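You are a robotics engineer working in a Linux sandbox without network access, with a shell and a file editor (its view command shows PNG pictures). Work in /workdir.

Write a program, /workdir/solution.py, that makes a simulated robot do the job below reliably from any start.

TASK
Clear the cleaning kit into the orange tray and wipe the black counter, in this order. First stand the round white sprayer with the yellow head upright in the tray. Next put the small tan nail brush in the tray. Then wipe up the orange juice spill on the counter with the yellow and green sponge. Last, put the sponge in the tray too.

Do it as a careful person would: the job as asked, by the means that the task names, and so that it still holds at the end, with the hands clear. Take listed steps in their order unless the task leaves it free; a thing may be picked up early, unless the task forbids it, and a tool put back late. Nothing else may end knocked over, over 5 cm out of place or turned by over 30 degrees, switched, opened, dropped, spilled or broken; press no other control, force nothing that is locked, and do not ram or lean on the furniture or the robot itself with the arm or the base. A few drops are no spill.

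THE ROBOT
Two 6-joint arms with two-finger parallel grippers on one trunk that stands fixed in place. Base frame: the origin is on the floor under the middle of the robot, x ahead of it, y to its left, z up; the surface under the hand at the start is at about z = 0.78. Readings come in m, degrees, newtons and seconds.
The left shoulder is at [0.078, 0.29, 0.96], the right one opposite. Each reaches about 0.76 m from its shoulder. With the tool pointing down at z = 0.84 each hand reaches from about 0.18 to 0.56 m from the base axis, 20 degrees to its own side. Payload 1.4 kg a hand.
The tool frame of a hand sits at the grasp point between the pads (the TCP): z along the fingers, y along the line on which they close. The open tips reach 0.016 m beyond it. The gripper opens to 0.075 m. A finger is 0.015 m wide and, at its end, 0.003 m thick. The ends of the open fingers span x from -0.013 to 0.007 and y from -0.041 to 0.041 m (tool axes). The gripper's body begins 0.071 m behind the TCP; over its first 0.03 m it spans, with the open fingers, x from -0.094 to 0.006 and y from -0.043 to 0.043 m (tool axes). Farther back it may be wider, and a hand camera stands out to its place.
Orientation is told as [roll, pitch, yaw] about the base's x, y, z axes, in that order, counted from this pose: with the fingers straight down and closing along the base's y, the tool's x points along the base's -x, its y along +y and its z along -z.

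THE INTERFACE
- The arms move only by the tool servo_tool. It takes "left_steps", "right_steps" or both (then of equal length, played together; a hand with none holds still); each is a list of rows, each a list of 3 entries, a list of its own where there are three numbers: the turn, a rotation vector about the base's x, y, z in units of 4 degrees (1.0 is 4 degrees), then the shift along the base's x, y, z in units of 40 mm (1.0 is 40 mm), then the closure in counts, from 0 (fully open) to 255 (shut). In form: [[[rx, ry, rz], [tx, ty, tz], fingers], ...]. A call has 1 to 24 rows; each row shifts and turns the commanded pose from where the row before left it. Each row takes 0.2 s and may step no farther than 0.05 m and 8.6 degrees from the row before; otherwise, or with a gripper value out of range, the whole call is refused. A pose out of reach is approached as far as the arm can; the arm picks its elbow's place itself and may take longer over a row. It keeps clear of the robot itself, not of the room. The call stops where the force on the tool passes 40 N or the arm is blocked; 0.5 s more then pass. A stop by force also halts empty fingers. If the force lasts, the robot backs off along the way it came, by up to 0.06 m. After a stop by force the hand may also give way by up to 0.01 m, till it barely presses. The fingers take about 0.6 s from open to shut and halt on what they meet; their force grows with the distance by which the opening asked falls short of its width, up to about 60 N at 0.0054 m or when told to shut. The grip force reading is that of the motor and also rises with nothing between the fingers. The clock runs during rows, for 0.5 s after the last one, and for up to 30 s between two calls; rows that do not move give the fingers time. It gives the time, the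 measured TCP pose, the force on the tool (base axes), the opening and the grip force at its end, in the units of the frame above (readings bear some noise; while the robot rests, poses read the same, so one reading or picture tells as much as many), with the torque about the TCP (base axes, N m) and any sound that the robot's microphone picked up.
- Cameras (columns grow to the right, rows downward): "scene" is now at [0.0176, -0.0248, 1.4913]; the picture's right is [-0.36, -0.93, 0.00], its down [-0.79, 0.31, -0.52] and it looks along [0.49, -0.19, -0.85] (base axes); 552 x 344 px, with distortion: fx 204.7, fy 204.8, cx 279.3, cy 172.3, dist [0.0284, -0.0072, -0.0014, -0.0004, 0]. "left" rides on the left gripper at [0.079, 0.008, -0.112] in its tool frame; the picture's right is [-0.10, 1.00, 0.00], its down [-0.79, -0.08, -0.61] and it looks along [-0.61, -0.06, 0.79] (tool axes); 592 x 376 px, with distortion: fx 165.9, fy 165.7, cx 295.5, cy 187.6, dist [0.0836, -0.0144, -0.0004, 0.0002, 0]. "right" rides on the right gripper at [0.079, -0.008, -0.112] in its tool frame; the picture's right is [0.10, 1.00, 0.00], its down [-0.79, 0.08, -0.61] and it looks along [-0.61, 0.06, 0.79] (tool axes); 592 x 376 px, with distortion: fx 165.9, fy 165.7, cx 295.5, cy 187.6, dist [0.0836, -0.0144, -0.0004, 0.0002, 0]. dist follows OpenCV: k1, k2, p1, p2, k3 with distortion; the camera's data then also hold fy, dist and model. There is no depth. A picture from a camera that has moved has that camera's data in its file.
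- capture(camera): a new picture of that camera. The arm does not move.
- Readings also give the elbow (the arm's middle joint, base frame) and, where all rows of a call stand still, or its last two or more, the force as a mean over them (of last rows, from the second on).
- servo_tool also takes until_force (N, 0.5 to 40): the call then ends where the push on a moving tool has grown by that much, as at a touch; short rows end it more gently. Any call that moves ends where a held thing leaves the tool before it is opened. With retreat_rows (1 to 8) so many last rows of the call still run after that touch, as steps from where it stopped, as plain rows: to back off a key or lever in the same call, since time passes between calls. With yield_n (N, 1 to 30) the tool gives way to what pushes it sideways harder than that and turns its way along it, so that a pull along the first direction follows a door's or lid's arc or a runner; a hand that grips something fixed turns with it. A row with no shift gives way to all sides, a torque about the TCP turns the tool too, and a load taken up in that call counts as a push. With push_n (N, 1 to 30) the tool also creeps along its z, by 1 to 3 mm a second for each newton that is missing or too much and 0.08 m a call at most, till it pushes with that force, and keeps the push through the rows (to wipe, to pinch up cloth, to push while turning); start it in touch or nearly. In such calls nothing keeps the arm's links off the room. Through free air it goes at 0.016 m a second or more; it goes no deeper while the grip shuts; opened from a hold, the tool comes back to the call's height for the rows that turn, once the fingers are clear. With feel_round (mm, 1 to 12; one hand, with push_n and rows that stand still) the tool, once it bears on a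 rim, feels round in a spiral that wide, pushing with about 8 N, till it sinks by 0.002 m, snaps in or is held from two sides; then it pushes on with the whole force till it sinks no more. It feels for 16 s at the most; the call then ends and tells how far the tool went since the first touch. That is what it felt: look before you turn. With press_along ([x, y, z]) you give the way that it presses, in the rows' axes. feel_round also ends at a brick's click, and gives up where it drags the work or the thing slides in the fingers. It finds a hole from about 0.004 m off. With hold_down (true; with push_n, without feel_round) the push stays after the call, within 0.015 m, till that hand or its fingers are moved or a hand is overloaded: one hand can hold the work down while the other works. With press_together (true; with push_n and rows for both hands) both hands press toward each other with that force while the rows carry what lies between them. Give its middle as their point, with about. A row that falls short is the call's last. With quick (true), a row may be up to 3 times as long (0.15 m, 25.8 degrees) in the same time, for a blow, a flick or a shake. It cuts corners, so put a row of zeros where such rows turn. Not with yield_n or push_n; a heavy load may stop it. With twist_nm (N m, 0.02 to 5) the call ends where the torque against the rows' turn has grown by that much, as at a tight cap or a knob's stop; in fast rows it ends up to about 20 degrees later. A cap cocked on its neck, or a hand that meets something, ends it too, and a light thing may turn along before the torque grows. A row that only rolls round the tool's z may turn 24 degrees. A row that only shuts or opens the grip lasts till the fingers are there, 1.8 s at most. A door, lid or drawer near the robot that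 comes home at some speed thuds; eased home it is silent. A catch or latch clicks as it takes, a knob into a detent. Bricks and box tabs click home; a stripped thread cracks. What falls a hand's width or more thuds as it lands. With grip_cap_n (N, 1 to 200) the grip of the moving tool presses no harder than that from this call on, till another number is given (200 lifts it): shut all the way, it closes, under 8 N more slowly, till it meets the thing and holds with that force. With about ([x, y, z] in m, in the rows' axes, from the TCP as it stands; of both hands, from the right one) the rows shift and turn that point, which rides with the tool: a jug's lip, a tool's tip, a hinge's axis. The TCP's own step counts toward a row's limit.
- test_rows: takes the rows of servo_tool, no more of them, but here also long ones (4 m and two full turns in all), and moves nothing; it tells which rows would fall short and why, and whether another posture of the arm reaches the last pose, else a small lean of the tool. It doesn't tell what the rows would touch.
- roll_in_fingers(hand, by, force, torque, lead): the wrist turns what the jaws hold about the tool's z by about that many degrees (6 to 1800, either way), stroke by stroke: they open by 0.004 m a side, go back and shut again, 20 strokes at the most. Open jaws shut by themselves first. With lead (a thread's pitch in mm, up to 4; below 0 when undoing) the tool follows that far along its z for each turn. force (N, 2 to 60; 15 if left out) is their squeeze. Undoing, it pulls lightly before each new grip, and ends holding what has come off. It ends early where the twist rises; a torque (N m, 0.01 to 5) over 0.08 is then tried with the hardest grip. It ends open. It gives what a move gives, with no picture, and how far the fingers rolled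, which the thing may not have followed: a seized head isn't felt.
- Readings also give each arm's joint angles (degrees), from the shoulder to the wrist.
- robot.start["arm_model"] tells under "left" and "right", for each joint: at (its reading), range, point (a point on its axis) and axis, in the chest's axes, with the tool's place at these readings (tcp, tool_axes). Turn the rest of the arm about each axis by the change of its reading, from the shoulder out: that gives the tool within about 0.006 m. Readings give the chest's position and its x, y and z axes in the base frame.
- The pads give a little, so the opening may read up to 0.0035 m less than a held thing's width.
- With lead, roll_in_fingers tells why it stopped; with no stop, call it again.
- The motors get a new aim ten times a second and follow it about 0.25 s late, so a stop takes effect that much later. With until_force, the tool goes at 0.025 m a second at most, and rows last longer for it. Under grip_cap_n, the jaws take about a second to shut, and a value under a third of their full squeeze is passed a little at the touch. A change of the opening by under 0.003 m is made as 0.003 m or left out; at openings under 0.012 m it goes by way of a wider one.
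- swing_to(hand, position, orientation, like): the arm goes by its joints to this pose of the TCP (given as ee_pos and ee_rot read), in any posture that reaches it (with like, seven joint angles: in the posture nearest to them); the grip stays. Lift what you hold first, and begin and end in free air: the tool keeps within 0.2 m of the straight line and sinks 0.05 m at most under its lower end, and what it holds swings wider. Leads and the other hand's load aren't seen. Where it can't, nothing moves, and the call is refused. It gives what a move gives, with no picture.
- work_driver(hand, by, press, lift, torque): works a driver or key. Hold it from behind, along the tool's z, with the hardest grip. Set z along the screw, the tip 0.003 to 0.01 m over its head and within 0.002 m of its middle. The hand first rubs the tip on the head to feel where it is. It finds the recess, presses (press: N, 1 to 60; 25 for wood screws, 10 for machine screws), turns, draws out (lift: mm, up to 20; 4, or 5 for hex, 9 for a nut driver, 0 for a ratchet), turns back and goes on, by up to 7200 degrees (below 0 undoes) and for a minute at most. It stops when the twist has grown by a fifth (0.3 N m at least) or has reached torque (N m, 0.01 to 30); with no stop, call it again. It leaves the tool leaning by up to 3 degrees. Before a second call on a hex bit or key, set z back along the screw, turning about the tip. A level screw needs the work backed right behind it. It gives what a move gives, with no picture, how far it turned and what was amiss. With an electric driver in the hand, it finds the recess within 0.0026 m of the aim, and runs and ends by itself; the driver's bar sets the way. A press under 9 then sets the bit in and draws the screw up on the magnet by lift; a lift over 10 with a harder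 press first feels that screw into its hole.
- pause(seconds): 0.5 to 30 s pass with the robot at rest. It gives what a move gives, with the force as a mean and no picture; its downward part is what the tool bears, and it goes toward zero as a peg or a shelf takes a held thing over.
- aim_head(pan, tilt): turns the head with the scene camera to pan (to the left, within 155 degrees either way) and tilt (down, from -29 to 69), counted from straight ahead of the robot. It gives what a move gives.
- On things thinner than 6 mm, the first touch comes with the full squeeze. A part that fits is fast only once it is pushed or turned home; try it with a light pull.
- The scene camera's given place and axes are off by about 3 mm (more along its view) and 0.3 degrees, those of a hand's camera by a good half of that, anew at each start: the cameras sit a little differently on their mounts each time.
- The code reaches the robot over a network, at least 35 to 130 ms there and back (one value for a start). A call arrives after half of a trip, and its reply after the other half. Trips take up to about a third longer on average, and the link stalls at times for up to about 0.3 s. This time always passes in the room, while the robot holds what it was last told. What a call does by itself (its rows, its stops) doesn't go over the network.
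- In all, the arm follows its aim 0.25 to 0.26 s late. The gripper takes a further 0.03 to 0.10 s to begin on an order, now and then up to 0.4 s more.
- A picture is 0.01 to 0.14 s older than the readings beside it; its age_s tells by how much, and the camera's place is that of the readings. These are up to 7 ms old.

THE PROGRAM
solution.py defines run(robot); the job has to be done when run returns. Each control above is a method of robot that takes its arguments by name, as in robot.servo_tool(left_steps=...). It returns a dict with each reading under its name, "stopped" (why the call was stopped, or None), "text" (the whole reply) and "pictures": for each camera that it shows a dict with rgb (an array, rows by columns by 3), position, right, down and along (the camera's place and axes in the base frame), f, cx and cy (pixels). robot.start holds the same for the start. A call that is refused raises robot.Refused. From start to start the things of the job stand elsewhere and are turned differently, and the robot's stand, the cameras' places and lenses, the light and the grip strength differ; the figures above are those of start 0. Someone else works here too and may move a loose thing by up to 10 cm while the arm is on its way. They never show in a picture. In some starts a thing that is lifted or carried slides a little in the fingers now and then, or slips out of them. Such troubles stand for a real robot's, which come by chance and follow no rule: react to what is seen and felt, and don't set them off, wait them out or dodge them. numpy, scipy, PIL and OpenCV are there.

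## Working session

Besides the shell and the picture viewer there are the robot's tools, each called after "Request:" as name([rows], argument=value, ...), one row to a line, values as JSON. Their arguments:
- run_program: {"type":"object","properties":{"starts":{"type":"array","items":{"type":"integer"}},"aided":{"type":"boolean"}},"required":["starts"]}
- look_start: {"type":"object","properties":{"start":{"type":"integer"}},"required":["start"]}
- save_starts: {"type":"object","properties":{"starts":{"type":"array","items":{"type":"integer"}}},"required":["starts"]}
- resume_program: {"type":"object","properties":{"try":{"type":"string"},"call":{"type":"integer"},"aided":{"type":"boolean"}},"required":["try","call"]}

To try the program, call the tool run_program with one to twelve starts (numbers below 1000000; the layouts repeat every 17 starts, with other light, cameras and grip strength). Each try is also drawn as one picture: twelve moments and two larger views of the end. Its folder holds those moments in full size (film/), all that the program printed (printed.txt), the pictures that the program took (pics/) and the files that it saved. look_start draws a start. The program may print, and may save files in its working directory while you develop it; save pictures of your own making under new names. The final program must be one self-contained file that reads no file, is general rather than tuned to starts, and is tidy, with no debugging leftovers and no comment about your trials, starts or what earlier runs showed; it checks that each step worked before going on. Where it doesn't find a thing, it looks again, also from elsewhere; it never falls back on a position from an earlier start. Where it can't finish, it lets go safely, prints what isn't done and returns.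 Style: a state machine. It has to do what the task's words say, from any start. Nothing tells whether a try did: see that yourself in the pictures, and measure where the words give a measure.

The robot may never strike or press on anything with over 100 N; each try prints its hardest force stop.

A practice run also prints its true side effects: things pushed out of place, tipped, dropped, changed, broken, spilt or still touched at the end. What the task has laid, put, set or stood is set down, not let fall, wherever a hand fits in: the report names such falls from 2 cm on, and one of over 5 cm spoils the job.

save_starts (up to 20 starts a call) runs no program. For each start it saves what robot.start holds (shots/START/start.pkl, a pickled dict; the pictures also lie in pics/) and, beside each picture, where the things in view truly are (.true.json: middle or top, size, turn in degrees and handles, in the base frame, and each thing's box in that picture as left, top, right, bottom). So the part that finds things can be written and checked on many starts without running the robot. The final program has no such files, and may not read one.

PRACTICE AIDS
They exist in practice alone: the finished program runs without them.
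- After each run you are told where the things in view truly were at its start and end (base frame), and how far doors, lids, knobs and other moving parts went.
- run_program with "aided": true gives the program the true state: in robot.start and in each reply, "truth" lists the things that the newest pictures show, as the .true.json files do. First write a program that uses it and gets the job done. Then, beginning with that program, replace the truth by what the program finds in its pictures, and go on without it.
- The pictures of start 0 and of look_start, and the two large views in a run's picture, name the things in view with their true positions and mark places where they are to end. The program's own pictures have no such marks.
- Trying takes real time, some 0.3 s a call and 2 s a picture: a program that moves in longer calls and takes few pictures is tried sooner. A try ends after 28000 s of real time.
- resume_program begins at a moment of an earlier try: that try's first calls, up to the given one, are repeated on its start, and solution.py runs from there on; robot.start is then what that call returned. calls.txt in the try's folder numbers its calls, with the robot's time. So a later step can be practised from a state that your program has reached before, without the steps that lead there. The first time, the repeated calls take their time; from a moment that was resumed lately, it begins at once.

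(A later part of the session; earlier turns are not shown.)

```bash
cd /workdir; cat src/40_arm.py src/50_plans.py
```

```text
# ---------------------------------------------------------------- arms

class Arm:
    """One arm. Poses are the hand's true ones: the readings corrected by calibrate()."""

    SHOULDER, UPPER, FORE, KINK, WRIST = 0.02, 0.264, 0.25224, 13.76, 0.074
    TOOL = shift([0.044, 0, 0.1663])
    # Joint ranges; the elbow's ends short of being stretched.
    LOW = np.array([-148.0, -88, 26, -88, 2, -118])
    HIGH = np.array([173.0, 118, 175, 88, 178, 118])
    # By how much friction makes each joint trail its command.
    LAG = np.array([0.17, 0.6, 0.3, 0.24, 0.25, 0.25])
    WRIST_MOTOR = apply(about(Y, -90), lathe((0.036, -0.03), (0.036, 0.03), (0.036, 0.076))[::2])

    def __init__(self, robot, side):
        self.robot, self.side = robot, side
        self.sign = 1 if side == "right" else -1
        self.base = shift(np.add(robot.start["chest position"], [0.06, -0.3 * self.sign, 0]))
        self.joint_error, self.base_error = np.zeros(6), np.zeros(3)
        self.lead, self.closure = np.zeros(6), 0
        self.load = self.held = None
        self.calibrated = False
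        self.take_readings(robot.start)
        self.mount = inverse(self.read_pose) @ View(robot.start["pictures"][side]).pose

    def take_readings(self, reply):
        self.read_pose = shift(reply[self.side + "_ee_pos"])
        rotation = Rotation.from_euler("xyz", reply[self.side + "_ee_rot"], degrees=True)
        self.read_pose[:3, :3] = rotation.as_matrix() * [-1, 1, -1]
        self.opening = reply[self.side + "_opening"]
        self.grip_force = reply[self.side + "_grip_force"]

    def holds(self):
        return self.opening > 0.008 and self.grip_force > 2.0

    # Kinematics of the ideal arm.

    def frames(self, joints):
        """Poses of the shoulder, the elbow, the forearm's end, the wrist's middle and the tool."""
        q = np.moveaxis(joints, -1, 0)
        chain = [self.base @ about(Z, self.sign * q[0]) @ shift(X * self.SHOULDER)]
        for angle, length in ((q[1], self.UPPER), (q[2] - self.KINK, self.FORE),
                              (q[3] + self.KINK, self.WRIST)):
            chain.append(chain[-1] @ about(Y, angle) @ shift(Z * length))
        hand = about(X, self.sign * (q[4] - 90)) @ about(Z, self.sign * q[5]) @ self.TOOL
        return chain + [chain[-1] @ hand]

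    def solve(self, tool):
        """Joints for a tool pose; a pose out of reach gives joints out of range."""
        local = inverse(self.base) @ tool @ inverse(self.TOOL)
        azimuth = np.degrees(np.arctan2(local[..., 1, 3], local[..., 0, 3]))
        local = about(Z, -azimuth) @ local
        pitch = np.arctan2(local[..., 0, 2], local[..., 2, 2]) % (2 * np.pi)
        out = local[..., 0, 3] - self.WRIST * np.sin(pitch) - self.SHOULDER
        up = local[..., 2, 3] - self.WRIST * np.cos(pitch)
        bend = np.arccos(np.clip((out ** 2 + up ** 2 - self.UPPER ** 2 - self.FORE ** 2)
                                 / (2 * self.UPPER * self.FORE), -1, 1))
        upper = np.arctan2(out, up) - np.arctan2(self.FORE * np.sin(bend),
                                                 self.UPPER + self.FORE * np.cos(bend))
        pitch, upper, bend = np.degrees([pitch, upper, bend])
        hand = about(Y, -pitch) @ local
        swing = np.degrees(np.arctan2(-hand[..., 1, 2], hand[..., 2, 2]))
        spin = np.degrees(np.arctan2(-hand[..., 0, 1], hand[..., 0, 0]))
        return np.stack([self.sign * azimuth, upper, bend + self.KINK, pitch - upper - bend - self.KINK,
                         90 + self.sign * swing, self.sign * spin], -1)

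    # Kinematics of the real arm.

    def joints_for(self, tool):
        return self.solve(shift(-self.base_error) @ tool)

    def pose_for(self, joints):
        return shift(self.base_error) @ self.frames(joints)[-1]

    def joint_range(self):
        return self.LOW + np.maximum(self.joint_error, 0), self.HIGH + np.minimum(self.joint_error, 0)

    def margin(self, tool):
        """The least room that any joint has left at a tool pose; below zero it is out of reach."""
        joints, (low, high) = self.joints_for(tool), self.joint_range()
        return np.minimum(joints - low, high - joints).min(-1)

    def strain(self, tool):
        """By how much the elbow is too straight at a tool pose to guide the hand precisely."""
        return np.maximum(54 - self.joints_for(tool)[..., 2] + self.joint_error[2], 0)

    def nearest(self, tool, spare=3.0):
        """The joints within range that come nearest to a tool pose."""
        low, high = self.joint_range()
        return np.clip(self.joints_for(tool), low + spare, high - spare)

    def bearing(self, point):
        offset = point - place_of(self.base)
        return np.degrees(np.arctan2(offset[..., 1], offset[..., 0]))

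    @property
    def pose(self):
        return self.pose_for(self.solve(self.read_pose) + self.joint_error)

    def skin(self, tool, opening):
        """Points on the hand and the wrist."""
        wrist = shift(self.base_error) @ self.frames(self.joints_for(tool))[-2]
        return np.concatenate([apply(tool, np.vstack([Gripper.fingers(opening), Gripper.body(opening)])),
                               apply(wrist, self.WRIST_MOTOR)], -2)

    def spine(self, tool):
        """Points along the middle of the arm and the hand."""
        chain = [place_of(frame) + self.base_error for frame in self.frames(self.joints_for(tool))]
        return np.stack([first + share * (last - first) for first, last in zip(chain, chain[1:])
                         for share in np.linspace(0.2, 1, 5)], -2)

    # Sight.

    def look(self):
        """A view from the hand's camera, with the camera where it truly is."""
        picture = self.robot.capture(camera=self.side)["pictures"][self.side]
        view = View(picture, inverse(self.mount), self.opening)
        self.read_pose = view.pose @ inverse(self.mount)
        view.pose = self.pose @ self.mount
        return view

    def calibrate(self, sightings, tray):
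        """Fit the arm's errors to sightings of the tray, each (view, pose as read, outline rays).

        Returns whether the fit explains what was seen.
        """
        read = np.stack([sighting[1] for sighting in sightings])
        joints = self.solve(read)

        def errors(x):
            """The readings are off mainly in orientation, so the base makes up for the place."""
            return x[:6], x[6:] + place_of(read - self.frames(joints + x[:6])[-1]).mean(0)

        def residuals(x):
            self.joint_error, self.base_error = errors(x)
            gaps = []
            for tool, (view, _, rays) in zip(self.pose_for(joints + x[:6]), sightings):
                view.pose = tool @ self.mount
                gaps.append(view.gaps(tray, Tray.parts["orange"], rays[::3]))
            return np.concatenate(gaps)

        robust_fit(residuals, (0.6, 0.6, 0.6, 3, 3, 3, 0.008, 0.008, 0.005), (25, 10, 4, 1.5))
        self.calibrated = np.mean([outline_found(view, Tray, tray, "orange", rays)
                                   for view, _, rays in sightings]) > 0.7
        if not self.calibrated:
            self.joint_error, self.base_error = np.zeros(6), np.zeros(3)
        return self.calibrated

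    # Motion.

    def play(self, rows, **options):
        reply = self.robot.servo_tool(**{self.side + "_steps": rows}, **options)
        self.take_readings(reply)
        if reply["stopped"]:
            self.lead = np.zeros(6)
        return reply["stopped"]

    def play_through(self, aims, **options):
        """Go through joint readings; returns why it stopped, if so, and the readings left.

        Each joint's command leads it by its lag. The rows count from where the hand is,
        so they also make up for what it missed before.
        """
        joints, leads = np.vstack([self.solve(self.read_pose), aims]), [self.lead]
        for aim, step in zip(aims, np.diff(joints, axis=0)):
            gain = np.interp(aim[2], (32, 48), (0, 7))   # a straight elbow's lag is erratic
            leads.append(np.clip(leads[-1] + gain * step, -self.LAG, self.LAG))
        commands, self.lead = self.frames(joints + leads)[-1], leads[-1]
        rows, aim_of_row = [], []
        for k, (rotvec, offset) in enumerate(map(difference, commands, commands[1:])):
            count = 1 + int(max(np.linalg.norm(rotvec) / 8.0, np.linalg.norm(offset) / 0.045))
            rows += [[(rotvec / count / 4).tolist(), (offset / count / 0.04).tolist(), self.closure]] * count
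            aim_of_row += [k] * count
        for first in range(0, len(rows), 24):
            stopped = self.play(rows[first:first + 24], **options)
            if stopped:
                row = re.search(r"row (\d+)", stopped)
                return stopped, aims[aim_of_row[first:][:int(row[1]) if row else 1][-1]:]
        return None, []

    def follow(self, path, **options):
        """Lead the hand along the poses, one a row; returns why it stopped early, if it did.

        A soft thing that gives in the fingers can be reported as lost; then the hand goes on.
        """
        aims = self.joints_for(np.asarray(path)) - self.joint_error
        for _ in range(6):
            stopped, aims = self.play_through(aims, **options)
            if not (stopped and "left the tool" in stopped and self.holds()):
                break
        return stopped

    def move(self, goal, step=0.012, **options):
        return self.follow(between(self.pose, goal, step, 4.0), **options)

    def settle(self, goal):
        """Close the gap that the soft joints leave, above all in the way that the fingers close."""
        for _ in range(3):
            rotvec, offset = difference(np.eye(4), inverse(goal) @ self.pose)
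            if np.all(np.abs(offset) < (0.004, 0.002, 0.003)) and np.linalg.norm(rotvec) < 2:
                break
            stopped = self.move(goal)
            if stopped:
                return stopped
        return None

    def creep(self, start, goal):
        """Go along a straight way in short steps and get back onto it after each."""
        for station in [start, *between(start, goal, 0.009)]:
            stopped = self.settle(station)
            if stopped:
                return stopped
        return None

    def set_fingers(self, opening, rows=4, **options):
        self.closure = int(np.clip(round(255 * (1 - opening / Gripper.widest)), 0, 255))
        return self.play([[[0, 0, 0], [0, 0, 0], self.closure]] * rows, **options)


# ---------------------------------------------------------------- plans
# "things" maps each shape that stands on the counter or in the tray to its pose.

OVER_RIM = 0.08   # a lift that takes a thing clear over the tray's rim


def clearance(points, things):
    """For each set of points, its least distance from the things."""
    gaps = [shape.distance(apply(inverse(pose), points)).min(-1) for shape, pose in things.items()]
    return np.min([np.ones(points.shape[:-2]), *gaps], 0)


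def without(things, *shapes):
    return {shape: pose for shape, pose in things.items() if shape not in shapes}


def raised(pose, height):
    return shift(Z * height) @ pose


def joints_above(arm, tool, height, toward):
    """The tool raised to a height and, as far as its reach demands, turned like another pose."""
    rotvec = np.outer(np.linspace(0, 1, 6), difference(tool, toward)[0])
    poses = displaced(tool, rotvec, Z * max(0.0, height - tool[2, 3]))
    return arm.nearest(poses[np.argmax(np.minimum(arm.margin(poses), 2.0))], 1.0)


def plan_route(arm, goal, things, lowest=0.0):
    """The lowest way to a tool pose that keeps the hand and its load well clear of everything."""
    start, best, best_room = arm.pose, None, -np.inf
    for height in [lowest] + [h for h in np.arange(0.86, 1.13, 0.02) if h > lowest]:
        stations = [arm.joints_for(start), joints_above(arm, start, height, goal),
                    joints_above(arm, goal, height, start), arm.nearest(goal, 1.0)]
        joints = []
        for first, last in zip(stations, stations[1:]):
            length = np.linalg.norm(place_of(arm.pose_for(last) - arm.pose_for(first)))
            count = int(np.ceil(max(np.abs(last - first).max() / 6.5, length / 0.028) - 0.1))
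            joints.extend(np.linspace(first, last, count + 1)[1:])
        path = arm.pose_for(np.array(joints + [stations[-1]]))
        tools = np.concatenate([[start], path])
        points = arm.skin(tools, arm.opening)
        if arm.load:
            points = np.concatenate([points, apply(tools @ arm.held, arm.load.skin())], -2)
        gaps = np.minimum(clearance(points, things), points[..., 2].min(-1) - COUNTER)
        from_ends = [np.linalg.norm(points[..., :2] - points[k, :, :2], axis=-1).max(-1) for k in (0, -1)]
        wanted = np.minimum(gaps[0] + 0.25 * from_ends[0], gaps[-1] + 0.25 * from_ends[1]) - 0.004
        room = (gaps - np.minimum(wanted, 0.028)).min()
        if room >= 0:
            return path
        if room > best_room and gaps[1:].min() > min(0.01, gaps[0]):
            best, best_room = path, room
    if best is None:
        raise Setback(f"the {arm.side} hand finds no free way")
    return best


def grips_of(shape):
    """The tool poses that take a thing, in its frame, and how awkward each is."""
    if shape is Sprayer:
        heading, skew, lean = grid((0, 180), range(-30, 31, 5), range(15, 50, 5))
        return (shift([0.003, 0, 0.182]) @ tool_turn(heading + skew, lean),
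                abs(lean - 30) + 1.5 * abs(skew) + heading / 6)
    heading, lean, roll, back = grid((0, 180), range(-20, 55, 5), range(-15, 16, 3), (0, 0.01, 0.02))
    tools = tool_turn(0.0, lean, roll)
    lowest = apply(tools, Gripper.fingers(shape.size[1]))[..., 2].min(-1)
    height = shape.fingertips_at - lowest - 0.0003 * abs(roll)
    ahead = -back - 0.008 * np.sin(np.radians(lean))
    return (upright(0, 0, 0, heading) @ upright(ahead, 0, height, 0) @ tools,
            abs(lean - 20) + 4 * abs(roll) + 1200 * back)


def is_awkward(grip):
    """Whether a block is taken too much aslant to be wiped with or set into the tray."""
    return abs(grip[0, 2]) > np.sin(np.radians(31)) or abs(grip[1, 2]) > np.sin(np.radians(7))


def is_unsure(arm, pose, grip):
    """Whether a grip on a block at that pose is likely to miss it or to tip it."""
    return arm.strain(pose @ grip) > 10 or abs(grip[1, 2]) > np.sin(np.radians(7))


def plan_grips(arm, shape, things):
    """The grips with which the arm can take a thing where it lies, best first."""
    grips, cost = grips_of(shape)
    tools = things[shape] @ grips
    margin = np.min([arm.margin(pose) for pose in (
        tools, tools @ shape.approach, raised(tools, 0.02))], 0)
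    cost = cost + np.maximum(10 - margin, 0) + 1.5 * arm.strain(tools)
    grips, tools, cost = grips[margin > 2], tools[margin > 2], cost[margin > 2]
    points = arm.skin(tools, shape.approach_opening)
    room = np.minimum(clearance(points, without(things, shape)),
                      apply(tools, Gripper.body(0))[..., 2].min(-1) - COUNTER - 0.01)
    cost = cost + 3000 * np.maximum(0.012 - room, 0)
    return [grips[k] for k in np.argsort(cost) if room[k] > 0.003]


def plan_nudge(arm, shape, pose, obstacles):
    """Two tool poses between which the fingertips draw the nearer end of a block toward the arm."""
    way = -about(Z, arm.bearing(place_of(pose)))[:3, 0]
    along, across = (way @ pose[:3, :2])
    contact = apply(pose, np.array([[0.026 * np.sign(along), -shape.size[1] / 2 * np.sign(across), 0.011]]))[0]
    aside, lean, run_up = grid(range(-45, 46, 15), range(0, 55, 5), (0.02, 0.03, 0.04, 0.05))
    touch = shift(contact) @ tool_turn(arm.bearing(contact) + aside, lean) @ shift([0, 0, -0.016])
    starts, ends = shift(-np.outer(run_up, way)) @ touch, shift(0.035 * way) @ touch
    margin = np.min([arm.margin(tool) for tool in (starts, ends, starts @ shape.approach)], 0)
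    room = np.minimum(clearance(arm.skin(starts, Gripper.for_nudging), obstacles),
                      clearance(arm.skin(ends, Gripper.for_nudging), without(obstacles, shape)))
    cost = lean + 0.5 * abs(aside) + 300 * run_up + arm.strain(starts) + 3000 * np.maximum(0.01 - room, 0)
    usable = np.flatnonzero((margin > 3) & (room > 0.002))
    if len(usable) == 0:
        raise Setback(f"the fingers cannot get behind the {shape.name}")
    best = usable[np.argmin(cost[usable])]
    return starts[best], ends[best]


def plan_spots(arm, shape, held, things):
    """Poses in the tray for a thing held like that, and how much room each leaves round it."""
    x, y, yaw = grid(np.arange(-0.09, 0.091, 0.005), np.arange(-0.06, 0.061, 0.005), range(0, 360, 15))
    spots, others = things[Tray] @ upright(x, y, Tray.floor, yaw), without(things, shape)
    tools = spots @ inverse(held)
    spots = spots[np.minimum(arm.margin(tools), arm.margin(raised(tools, OVER_RIM))) > 3]
    for points in (shape.skin()[::10], shape.skin()):
        room = clearance(apply(spots, points), others)
        spots, room = spots[room > -shape.give], room[room > -shape.give]
    tools = spots @ inverse(held)
    hand = np.min([clearance(arm.skin(raised(tools, height), shape.width), others)
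                   for height in (0, OVER_RIM / 2)], 0)
    # The fingers open slowly and may brush against what stands beside them.
    opened = clearance(apply(tools, Gripper.fingers(shape.release_opening)), others) + 0.005
    hand = np.minimum(hand, opened)
    return spots[hand > 0.001], np.minimum(room, hand)[hand > 0.001]


def plan_spot(arm, shape, held, things):
    """Where in the tray to set a held thing down; None if there is no room for it."""
    spots, room = plan_spots(arm, shape, held, things)
    if len(spots) == 0:
        return None
    tools = spots @ inverse(held)
    score = -0.00002 * np.abs(arm.joints_for(tools)[:, 5]) - 0.0002 * arm.strain(tools)
    if shape is Sprayer:
        from_left_arm = np.linalg.norm(place_of(spots)[:, :2] - [0.06, 0.3], axis=1)
        score = 5 * score + np.minimum(room, 0.010) + 0.2 * from_left_arm
    elif shape is Brush and Sponge in things and not in_tray(things[Sponge], things[Tray]):
        left = room_for_sponge(arm, spots, things)
        score += np.minimum(room + 0.003, left) + 0.1 * (room + left)
    else:
        score += room
    return spots[np.argmax(score)]


def room_for_sponge(arm, brush_spots, things):
    """For each spot of the brush, the most room that the sponge would still find."""
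    grip = shift([0, 0, 0.025]) @ tool_turn(0.0, 20.0)
    spots, room = plan_spots(arm, Sponge, inverse(grip), without(things, Brush))
    points = np.vstack([Sponge.skin()[1::2], apply(grip, Gripper.fingers(Sponge.size[1])[:36:3])])
    best, to_brush = np.full(len(brush_spots), -0.02), inverse(brush_spots)
    for k in np.argsort(-room)[:400:2]:
        gaps = Brush.distance(apply(to_brush @ spots[k], points)).min(-1)
        best = np.maximum(best, np.minimum(gaps, room[k]))
    return best


def plan_tray_views(arm, things):
    """Tool poses from which the hand's camera sees the whole tray from different sides."""
    middle, views = place_of(things[Tray]), []
    for aside in (45, 0, -45):
        heading = arm.bearing(middle) + aside * arm.sign
        height, lean = grid((0.99, 1.02, 1.05), (10, 15, 20, 25, 30, 35, 40))
        back = np.multiply.outer((height - 0.84) * np.tan(np.radians(lean)) + 0.01, X)
        tools = upright(*middle[:2], height, heading) @ shift(-back) @ tool_turn(0.0, lean)
        usable = (arm.margin(tools) > 6) & (clearance(arm.skin(tools, Gripper.widest), things) > 0.04)
        views.extend(tools[usable][:1])
    return views


def plan_counter_spot(arm, near, things, clutter, spill):
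    """The nearest free place on the counter to set the load down and take it again with a good grip."""
    shape = arm.load
    x, y, yaw = grid(np.arange(-0.16, 0.161, 0.02), np.arange(-0.16, 0.161, 0.02), range(0, 360, 15))
    spots = upright(near[0, 3] + x, near[1, 3] + y, COUNTER, yaw_of(near) + yaw)
    grips, cost = grips_of(shape)
    easy = grips[np.argmin(cost)]
    reached = np.min([arm.margin(spots @ tool) for grip in (inverse(arm.held), easy)
                      for tool in (grip, grip @ shape.approach)], 0) > 4
    reached &= place_of(spots)[:, 0] > min(near[0, 3], things[Tray][0, 3]) - 0.001
    cost = np.hypot(x, y) + 0.0003 * abs(wrap(yaw)) + 0.01 * arm.strain(spots @ easy)
    spots, cost = spots[reached], cost[reached]
    points = np.concatenate([apply(spots, shape.skin())] + [
        arm.skin(spots @ grip, shape.approach_opening) for grip in (inverse(arm.held), easy)], -2)
    room = clearance(points, without(things, shape))
    spots, cost, points, room = (array[room > 0.008] for array in (spots, cost, points, room))
    if len(spots) == 0:
        raise Setback(f"there is no place to set the {shape.name} down")
    if spill is not None:
        room = np.minimum(room, clutter.distance(points).min(-1))
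        room = np.minimum(room, shape.distance(apply(inverse(spots), spill.outset[::5])).min(-1))
    return spots[np.argmin(cost + 10 * np.maximum(0.02 - room, 0))]


def plan_strokes(arm, juice, things, clutter):
    """Strokes of the held sponge, across its length, that cover the juice; each as its two ends."""
    half_lane, overrun = 0.034, 0.035
    yaw, aside = grid(range(0, 360, 15), np.arange(-0.06, 0.061, 0.01))
    lanes = upright(*juice.mean(0), yaw) @ upright(aside, 0, 0, 0)
    stations = np.arange(-0.12, 0.121, 0.01)
    poses = lanes[:, None] @ upright(0, stations, 0, 0)
    tools = poses @ inverse(arm.held)
    free = np.minimum(arm.margin(tools), arm.margin(raised(tools, 0.03))) > 4
    points = np.concatenate([apply(poses[free], Sponge.skin()), arm.skin(tools[free], arm.opening)[:, ::3]], -2)
    crowded = np.zeros(free.shape, bool)
    crowded[free] = clutter.distance(points).min(-1) < 0.008
    free[free] = clearance(points, without(things, Sponge)) > 0.008
    local = apply(inverse(lanes), juice)
    left, strokes, last_yaw = np.ones(len(juice), bool), [], yaw_of(arm.pose @ arm.held)
    while left.any() and len(strokes) < 4:
        options = []
        for k, usable in itertools.product(range(len(lanes)), (free & ~crowded, free)):
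            across, along = np.abs(local[k, :, 0]), local[k, :, 1]
            inside = left & (across < half_lane)
            if not inside.any():
                continue
            wanted = (stations > along[inside].min() - overrun) & (stations < along[inside].max() + overrun)
            run = max(np.split(np.arange(len(stations)), np.flatnonzero(np.diff(usable[k] & wanted)) + 1),
                      key=lambda part: (usable[k] & wanted)[part].sum())
            if len(run) < 5 or not (usable[k] & wanted)[run].all():
                continue
            wiped = inside & (along > stations[run[0]]) & (along < stations[run[-1]])
            score = (wiped.sum() / left.sum() + 0.3 * len(run) / wanted.sum() - 0.15 * crowded[k, run].sum()
                     - 0.001 * abs(wrap(yaw[k] - last_yaw)) - 2 * across[inside].mean())
            options.append((score, k, run, wiped))
        if not options:
            break
        _, k, run, wiped = max(options, key=lambda option: option[0])
        if not wiped.any():
            break
        strokes.append(poses[k, run[[0, -1]]])
        left, last_yaw = left & ~wiped, yaw[k]
    return strokes


def plan_lookout(arm, eye, spill, things, clutter):
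    """A tool pose, low over the counter, at which the arm does not hide the spill from the head."""
    middle, now = spill.outset.mean(0), arm.pose @ arm.held
    x, y, yaw = grid(np.arange(-0.04, 0.21, 0.02), np.arange(-0.2, 0.21, 0.02), range(-60, 61, 30))
    poses = upright(middle[0] + x, middle[1] + y, COUNTER + 0.05, yaw_of(now) + yaw)
    poses = poses[arm.margin(poses @ inverse(arm.held)) > 4]
    tools = poses @ inverse(arm.held)
    points = np.concatenate([apply(poses, Sponge.skin()), arm.skin(tools, arm.opening)[:, ::3]], -2)
    room = np.minimum(clearance(points, without(things, Sponge)), clutter.distance(points).min(-1) + 0.005)
    gaps = []
    for solid, radius in ((points, 0.0), (arm.spine(tools), 0.05)):
        scale = (eye[2] - COUNTER) / (eye[2] - solid[..., 2:])
        shadow = eye + (solid - eye) * scale
        gaps.append((np.linalg.norm(shadow - middle, axis=-1) - radius * scale[..., 0]).min(-1))
    in_sight = np.min(gaps, 0) - np.linalg.norm(spill.outset - middle, axis=-1).max()
    score = (np.minimum(in_sight, 0.03) + 10 * np.minimum(room - 0.02, 0)
             - 0.05 * np.linalg.norm(place_of(poses - now), axis=-1))
    return tools[np.argmax(score)]
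```

```bash
cd /workdir; cat src/10_geometry.py src/20_shapes.py
```

```text
"""Clear the cleaning kit into the orange tray and wipe the juice off the counter.

A state machine (class Job) does the four steps in order and looks at the result of each.
Things are found by fitting their outlines in the pictures. The tray also serves as the target
against which the arms' joint readings are calibrated. Lengths are in metres, angles in degrees,
and a pose is a 4 x 4 matrix in the base frame; most functions also take stacks of poses.
"""
import itertools
import re

import cv2
import numpy as np
from scipy.ndimage import distance_transform_edt, gaussian_filter1d, map_coordinates
from scipy.spatial.transform import Rotation

COUNTER = 0.78
X, Y, Z = np.eye(3)


class Setback(Exception):
    """A step did not go as planned and has to be tried again."""


# ---------------------------------------------------------------- geometry

def unit(v):
    return v / (np.linalg.norm(v, axis=-1, keepdims=True) + 1e-12)


def wrap(angle, period=360.0):
    return (angle + period / 2) % period - period / 2


def shift(offset):
    offset = np.asarray(offset, float)
    pose = np.tile(np.eye(4), offset.shape[:-1] + (1, 1))
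    pose[..., :3, 3] = offset
    return pose


def turn(rotvec):
    rotvec = np.asarray(rotvec, float)
    pose = np.tile(np.eye(4), rotvec.shape[:-1] + (1, 1))
    matrices = Rotation.from_rotvec(rotvec.reshape(-1, 3), degrees=True).as_matrix()
    pose[..., :3, :3] = matrices.reshape(rotvec.shape[:-1] + (3, 3))
    return pose


def about(axis, angle):
    return turn(np.multiply.outer(angle, axis))


def upright(x, y, z, yaw):
    return shift(np.stack(np.broadcast_arrays(x, y, z), -1)) @ about(Z, yaw)


def tool_turn(heading, lean=0.0, roll=0.0):
    """Fingers down, their tips swung toward the heading by lean, the camera behind them."""
    return about(Z, heading) @ about(X, roll) @ about(Y, 180.0 - np.asarray(lean))


def place_of(pose):
    return pose[..., :3, 3]


def yaw_of(pose):
    return np.degrees(np.arctan2(pose[..., 1, 0], pose[..., 0, 0]))


def tilt_of(pose):
    return np.degrees(np.arccos(np.clip(pose[..., 2, 2], -1, 1)))


def inverse(pose):
    return np.linalg.inv(pose)


def apply(pose, points):
    return points @ np.swapaxes(pose[..., :3, :3], -1, -2) + pose[..., None, :3, 3]


def difference(start, end):
    """The rotation vector and the shift that lead from one pose to another."""
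    rotation = Rotation.from_matrix(end[:3, :3] @ start[:3, :3].T)
    return rotation.as_rotvec(degrees=True), place_of(end) - place_of(start)


def displaced(pose, rotvec, offset):
    """The pose turned about its own origin and shifted, both in the base's axes."""
    return shift(place_of(pose) + offset) @ turn(rotvec) @ shift(-place_of(pose)) @ pose


def between(start, end, step, step_angle=5.0):
    """Evenly spaced poses on the straight way after start, up to end."""
    rotvec, offset = difference(start, end)
    count = int(max(1, np.ceil(np.linalg.norm(offset) / step),
                    np.ceil(np.linalg.norm(rotvec) / step_angle)))
    share = np.arange(1, count + 1)[:, None] / count
    return displaced(start, share * rotvec, share * offset)


def standing(pose, height=COUNTER):
    return upright(pose[0, 3], pose[1, 3], height, yaw_of(pose))


def aligned(pose, like):
    """A block looks the same turned by half a turn: take the turn that is nearer to a known pose."""
    return pose if pose[:3, 0] @ like[:3, 0] >= 0 else pose @ about(Z, 180.0)


def differ(first, second, length, angle):
    rotvec, offset = difference(first, second)
    return np.linalg.norm(offset) > length or np.linalg.norm(rotvec) > angle


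def grid(*ranges):
    """All combinations of the ranges, as one array for each."""
    return np.array(list(itertools.product(*ranges)), float).T


def corners(xs, ys, zs):
    return grid(xs, ys, zs).T


def slab(length, width, radius, *heights):
    """The outline of a rounded rectangle at each of the heights."""
    angle = np.radians(np.add.outer([0, 90, 180, 270], np.linspace(0, 90, 5)))
    x = np.array([[1], [-1], [-1], [1]]) * (length / 2 - radius) + radius * np.cos(angle)
    y = np.array([[1], [1], [-1], [-1]]) * (width / 2 - radius) + radius * np.sin(angle)
    return np.vstack([np.c_[x.ravel(), y.ravel(), np.full(x.size, z)] for z in heights])


def lathe(*profile):
    """Rings round the z axis, each given as (radius, height)."""
    angle = np.linspace(0, 2 * np.pi, 20, endpoint=False)
    return np.vstack([np.c_[r * np.cos(angle), r * np.sin(angle), np.full(20, z)]
                      for r, z in profile])


def box_distance(points, low, high):
    """Signed distance of points from an axis-parallel box."""
    out = np.array([np.maximum(a - p, p - b) for p, a, b in zip(np.moveaxis(points, -1, 0), low, high)])
    return np.sqrt((np.maximum(out, 0) ** 2).sum(0)) + np.minimum(out.max(0), 0)


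def robust_fit(residuals, spread, scales, start=None):
    """Parameters, expected within spread of zero, that bring most residuals (pixels) to zero."""
    spread = np.asarray(spread, float)
    x = np.zeros(len(spread)) if start is None else start / spread
    steps = np.eye(len(x)) * 1e-3
    for scale in scales:
        for _ in range(6):
            r = residuals(x * spread)
            slope = np.stack([(residuals((x + s) * spread) - r) * 1e3 for s in steps], 1)
            weighted = slope.T * (0.5 / (1 + (r / scale) ** 2) ** 2)
            change = np.linalg.solve(weighted @ slope + np.eye(len(x)), -weighted @ r - x)
            x = x + change
            if np.abs(change).max() < 0.003:
                break
    return x * spread, residuals(x * spread)


# ---------------------------------------------------------------- shapes
# A thing's frame lies in the middle of its underside, x along its length (or its nozzle).
# "parts" gives, for each colour, the convex solids that make up its outline.

class Tray:
    name = "tray"
    floor, rim = 0.004, 0.058
    half_floor = np.array([0.112, 0.080])
    parts = {"orange": [
        np.vstack([slab(0.276, 0.213, 0.021, 0.0485, 0.0535), slab(0.265, 0.202, 0.016, rim)]),
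        np.vstack([slab(0.222, 0.163, 0.011, 0.0005), slab(0.260, 0.194, 0.011, 0.052)])]}

    @classmethod
    def distance(cls, points):
        """Signed distance from the walls and the rim."""
        height = points[..., 2]
        out = box_distance(points[..., :2], -cls.half_floor, cls.half_floor)
        flare = 0.014 * np.clip(height / 0.05, 0, 1)
        wall = np.maximum(np.maximum(flare - out, out - flare - 0.005), height - cls.rim)
        lip = box_distance(np.stack([out, height], -1), [0.014, 0.048], [0.027, cls.rim])
        return np.minimum(wall, lip)


def in_tray(pose, tray):
    return bool(np.all(np.abs(place_of(inverse(tray) @ pose)[:2]) < Tray.half_floor))


class Block:
    """A flat, box-like thing that is taken across its width."""
    approach, headroom = shift([0, 0, -0.07]), 0.0

    @classmethod
    def distance(cls, points):
        return box_distance(points, cls.size * [-0.5, -0.5, 0], cls.size * [0.5, 0.5, 1])

    @classmethod
    def skin(cls):
        return corners(np.linspace(-0.5, 0.5, 7), (-0.5, 0, 0.5), (0, 1)) * cls.size


class Brush(Block):
    name = "nail brush"
    size = np.array([0.095, 0.036, 0.034])
    width, grip_opening, give = 0.036, 0.0, 0.0
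    approach_opening, release_opening, fingertips_at = 0.062, 0.048, 0.008
    parts = {"tan": [np.vstack([slab(0.0946, 0.0356, 0.012, 0.018, 0.0295),
                                slab(0.0866, 0.0276, 0.008, 0.034)])]}


class Sponge(Block):
    name = "sponge"
    size = np.array([0.094, 0.064, 0.032])
    width, grip_opening, give = 0.041, 0.041, 0.006
    approach_opening, release_opening, fingertips_at = 0.075, 0.075, 0.009
    parts = {"sponge": [slab(0.0905, 0.062, 0.003, 0.002, 0.0295)]}


class BrushTop(Brush):
    """In the tray the sides take on its orange, and only the top keeps its own colour."""
    parts = {"tan": [np.vstack([slab(0.0946, 0.0356, 0.012, 0.027), slab(0.0866, 0.0276, 0.008, 0.034)])]}


class SpongeTop(Sponge):
    parts = {"green": [slab(0.0905, 0.062, 0.003, 0.026, 0.031)]}


class Sprayer:
    name = "sprayer"
    width, grip_opening, give = 0.016, 0.0, 0.0
    approach_opening, release_opening = 0.06, 0.05
    approach, headroom = shift([0.04, 0, -0.045]), 0.035
    profile = ((0.036, 0), (0.040, 0.015), (0.044, 0.05), (0.0435, 0.065), (0.040, 0.08),
               (0.032, 0.097), (0.021, 0.109), (0.013, 0.114))
    head = np.array([[x, y, z] for y in (-0.0075, 0.0075) for x, z in (
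        (-0.023, 0.163), (-0.022, 0.175), (-0.003, 0.189), (0.047, 0.188), (0.047, 0.174),
        (0.005, 0.164))])
    parts = {"yellow": [head, lathe((0.0098, 0.143), (0.0098, 0.166))],
             "white": [lathe(*profile), lathe((0.013, 0.11), (0.013, 0.125))]}

    @classmethod
    def distance(cls, points):
        off_axis = np.hypot(points[..., 0], points[..., 1])
        along = points[..., 2] - np.clip(points[..., 2], 0.02, 0.07)
        return np.min([np.hypot(off_axis, along) - 0.045,
                       box_distance(points, [-0.016, -0.016, 0.11], [0.016, 0.016, 0.145]),
                       box_distance(points, [-0.024, -0.01, 0.143], [0.058, 0.01, 0.19]),
                       box_distance(points, [0.025, -0.006, 0.112], [0.066, 0.006, 0.17])], 0)

    @classmethod
    def skin(cls):
        return np.vstack([lathe(*cls.profile[:6]), cls.head, [[0.066, 0, 0.114], [0.058, 0, 0.18]]])


class Gripper:
    """The hand's shape in its tool frame."""
    widest, for_nudging = 0.075, 0.015
    # Cross-sections of a finger: z, x of its back and front edges, thickness.
    finger = np.array([[0.016, -0.008, 0.007, 0.003], [-0.005, -0.022, 0.008, 0.007],
                       [-0.045, -0.051, 0.011, 0.018], [-0.066, -0.060, 0.010, 0.024]])

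    @classmethod
    def solids(cls, opening):
        """The convex solids that hide part of the hand camera's picture."""
        half = opening / 2
        solids = [corners((-0.094, 0.006), (-0.048, 0.048), (-0.085, -0.06)),
                  corners((-0.075, -0.014), (-0.03, 0.03), (-0.18, -0.07)),
                  corners((-0.094, 0.01), (-half - 0.024, half + 0.024), (-0.07, -0.06))]
        for side in (-1, 1):
            solids.append(np.vstack([corners((back, front), (side * half, side * (half + t)), (z,))
                                     for z, back, front, t in cls.finger]))
        return solids

    @classmethod
    def fingers(cls, opening):
        depth = np.linspace(-0.016, 0.056, 10)
        back, front, thick = (np.interp(depth, -cls.finger[:, 0], cls.finger[:, k]) for k in (1, 2, 3))
        return np.vstack([corners((b, (b + f) / 2, f), side * (opening / 2 + np.array([0, t])), (-d,))
                          for d, b, f, t in zip(depth, back, front, thick) for side in (-1, 1)])

    @classmethod
    def body(cls, opening):
        half = max(0.048, opening / 2 + 0.024)
        return np.vstack([
            corners(np.linspace(-0.094, 0.01, 6), np.linspace(-half, half, 7), (-0.058,)),
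            corners((-0.094, -0.044, 0.006), (-0.045, 0, 0.045), (-0.08, -0.10)),
            corners((-0.074, -0.014), (-0.025, 0.025), (-0.125, -0.15)),
            corners((0.02, 0.045), (-0.012, 0.012), (-0.116,)),
            corners((0.071, 0.086, 0.101), (-0.021, 0.021), (-0.136, -0.107))])
```

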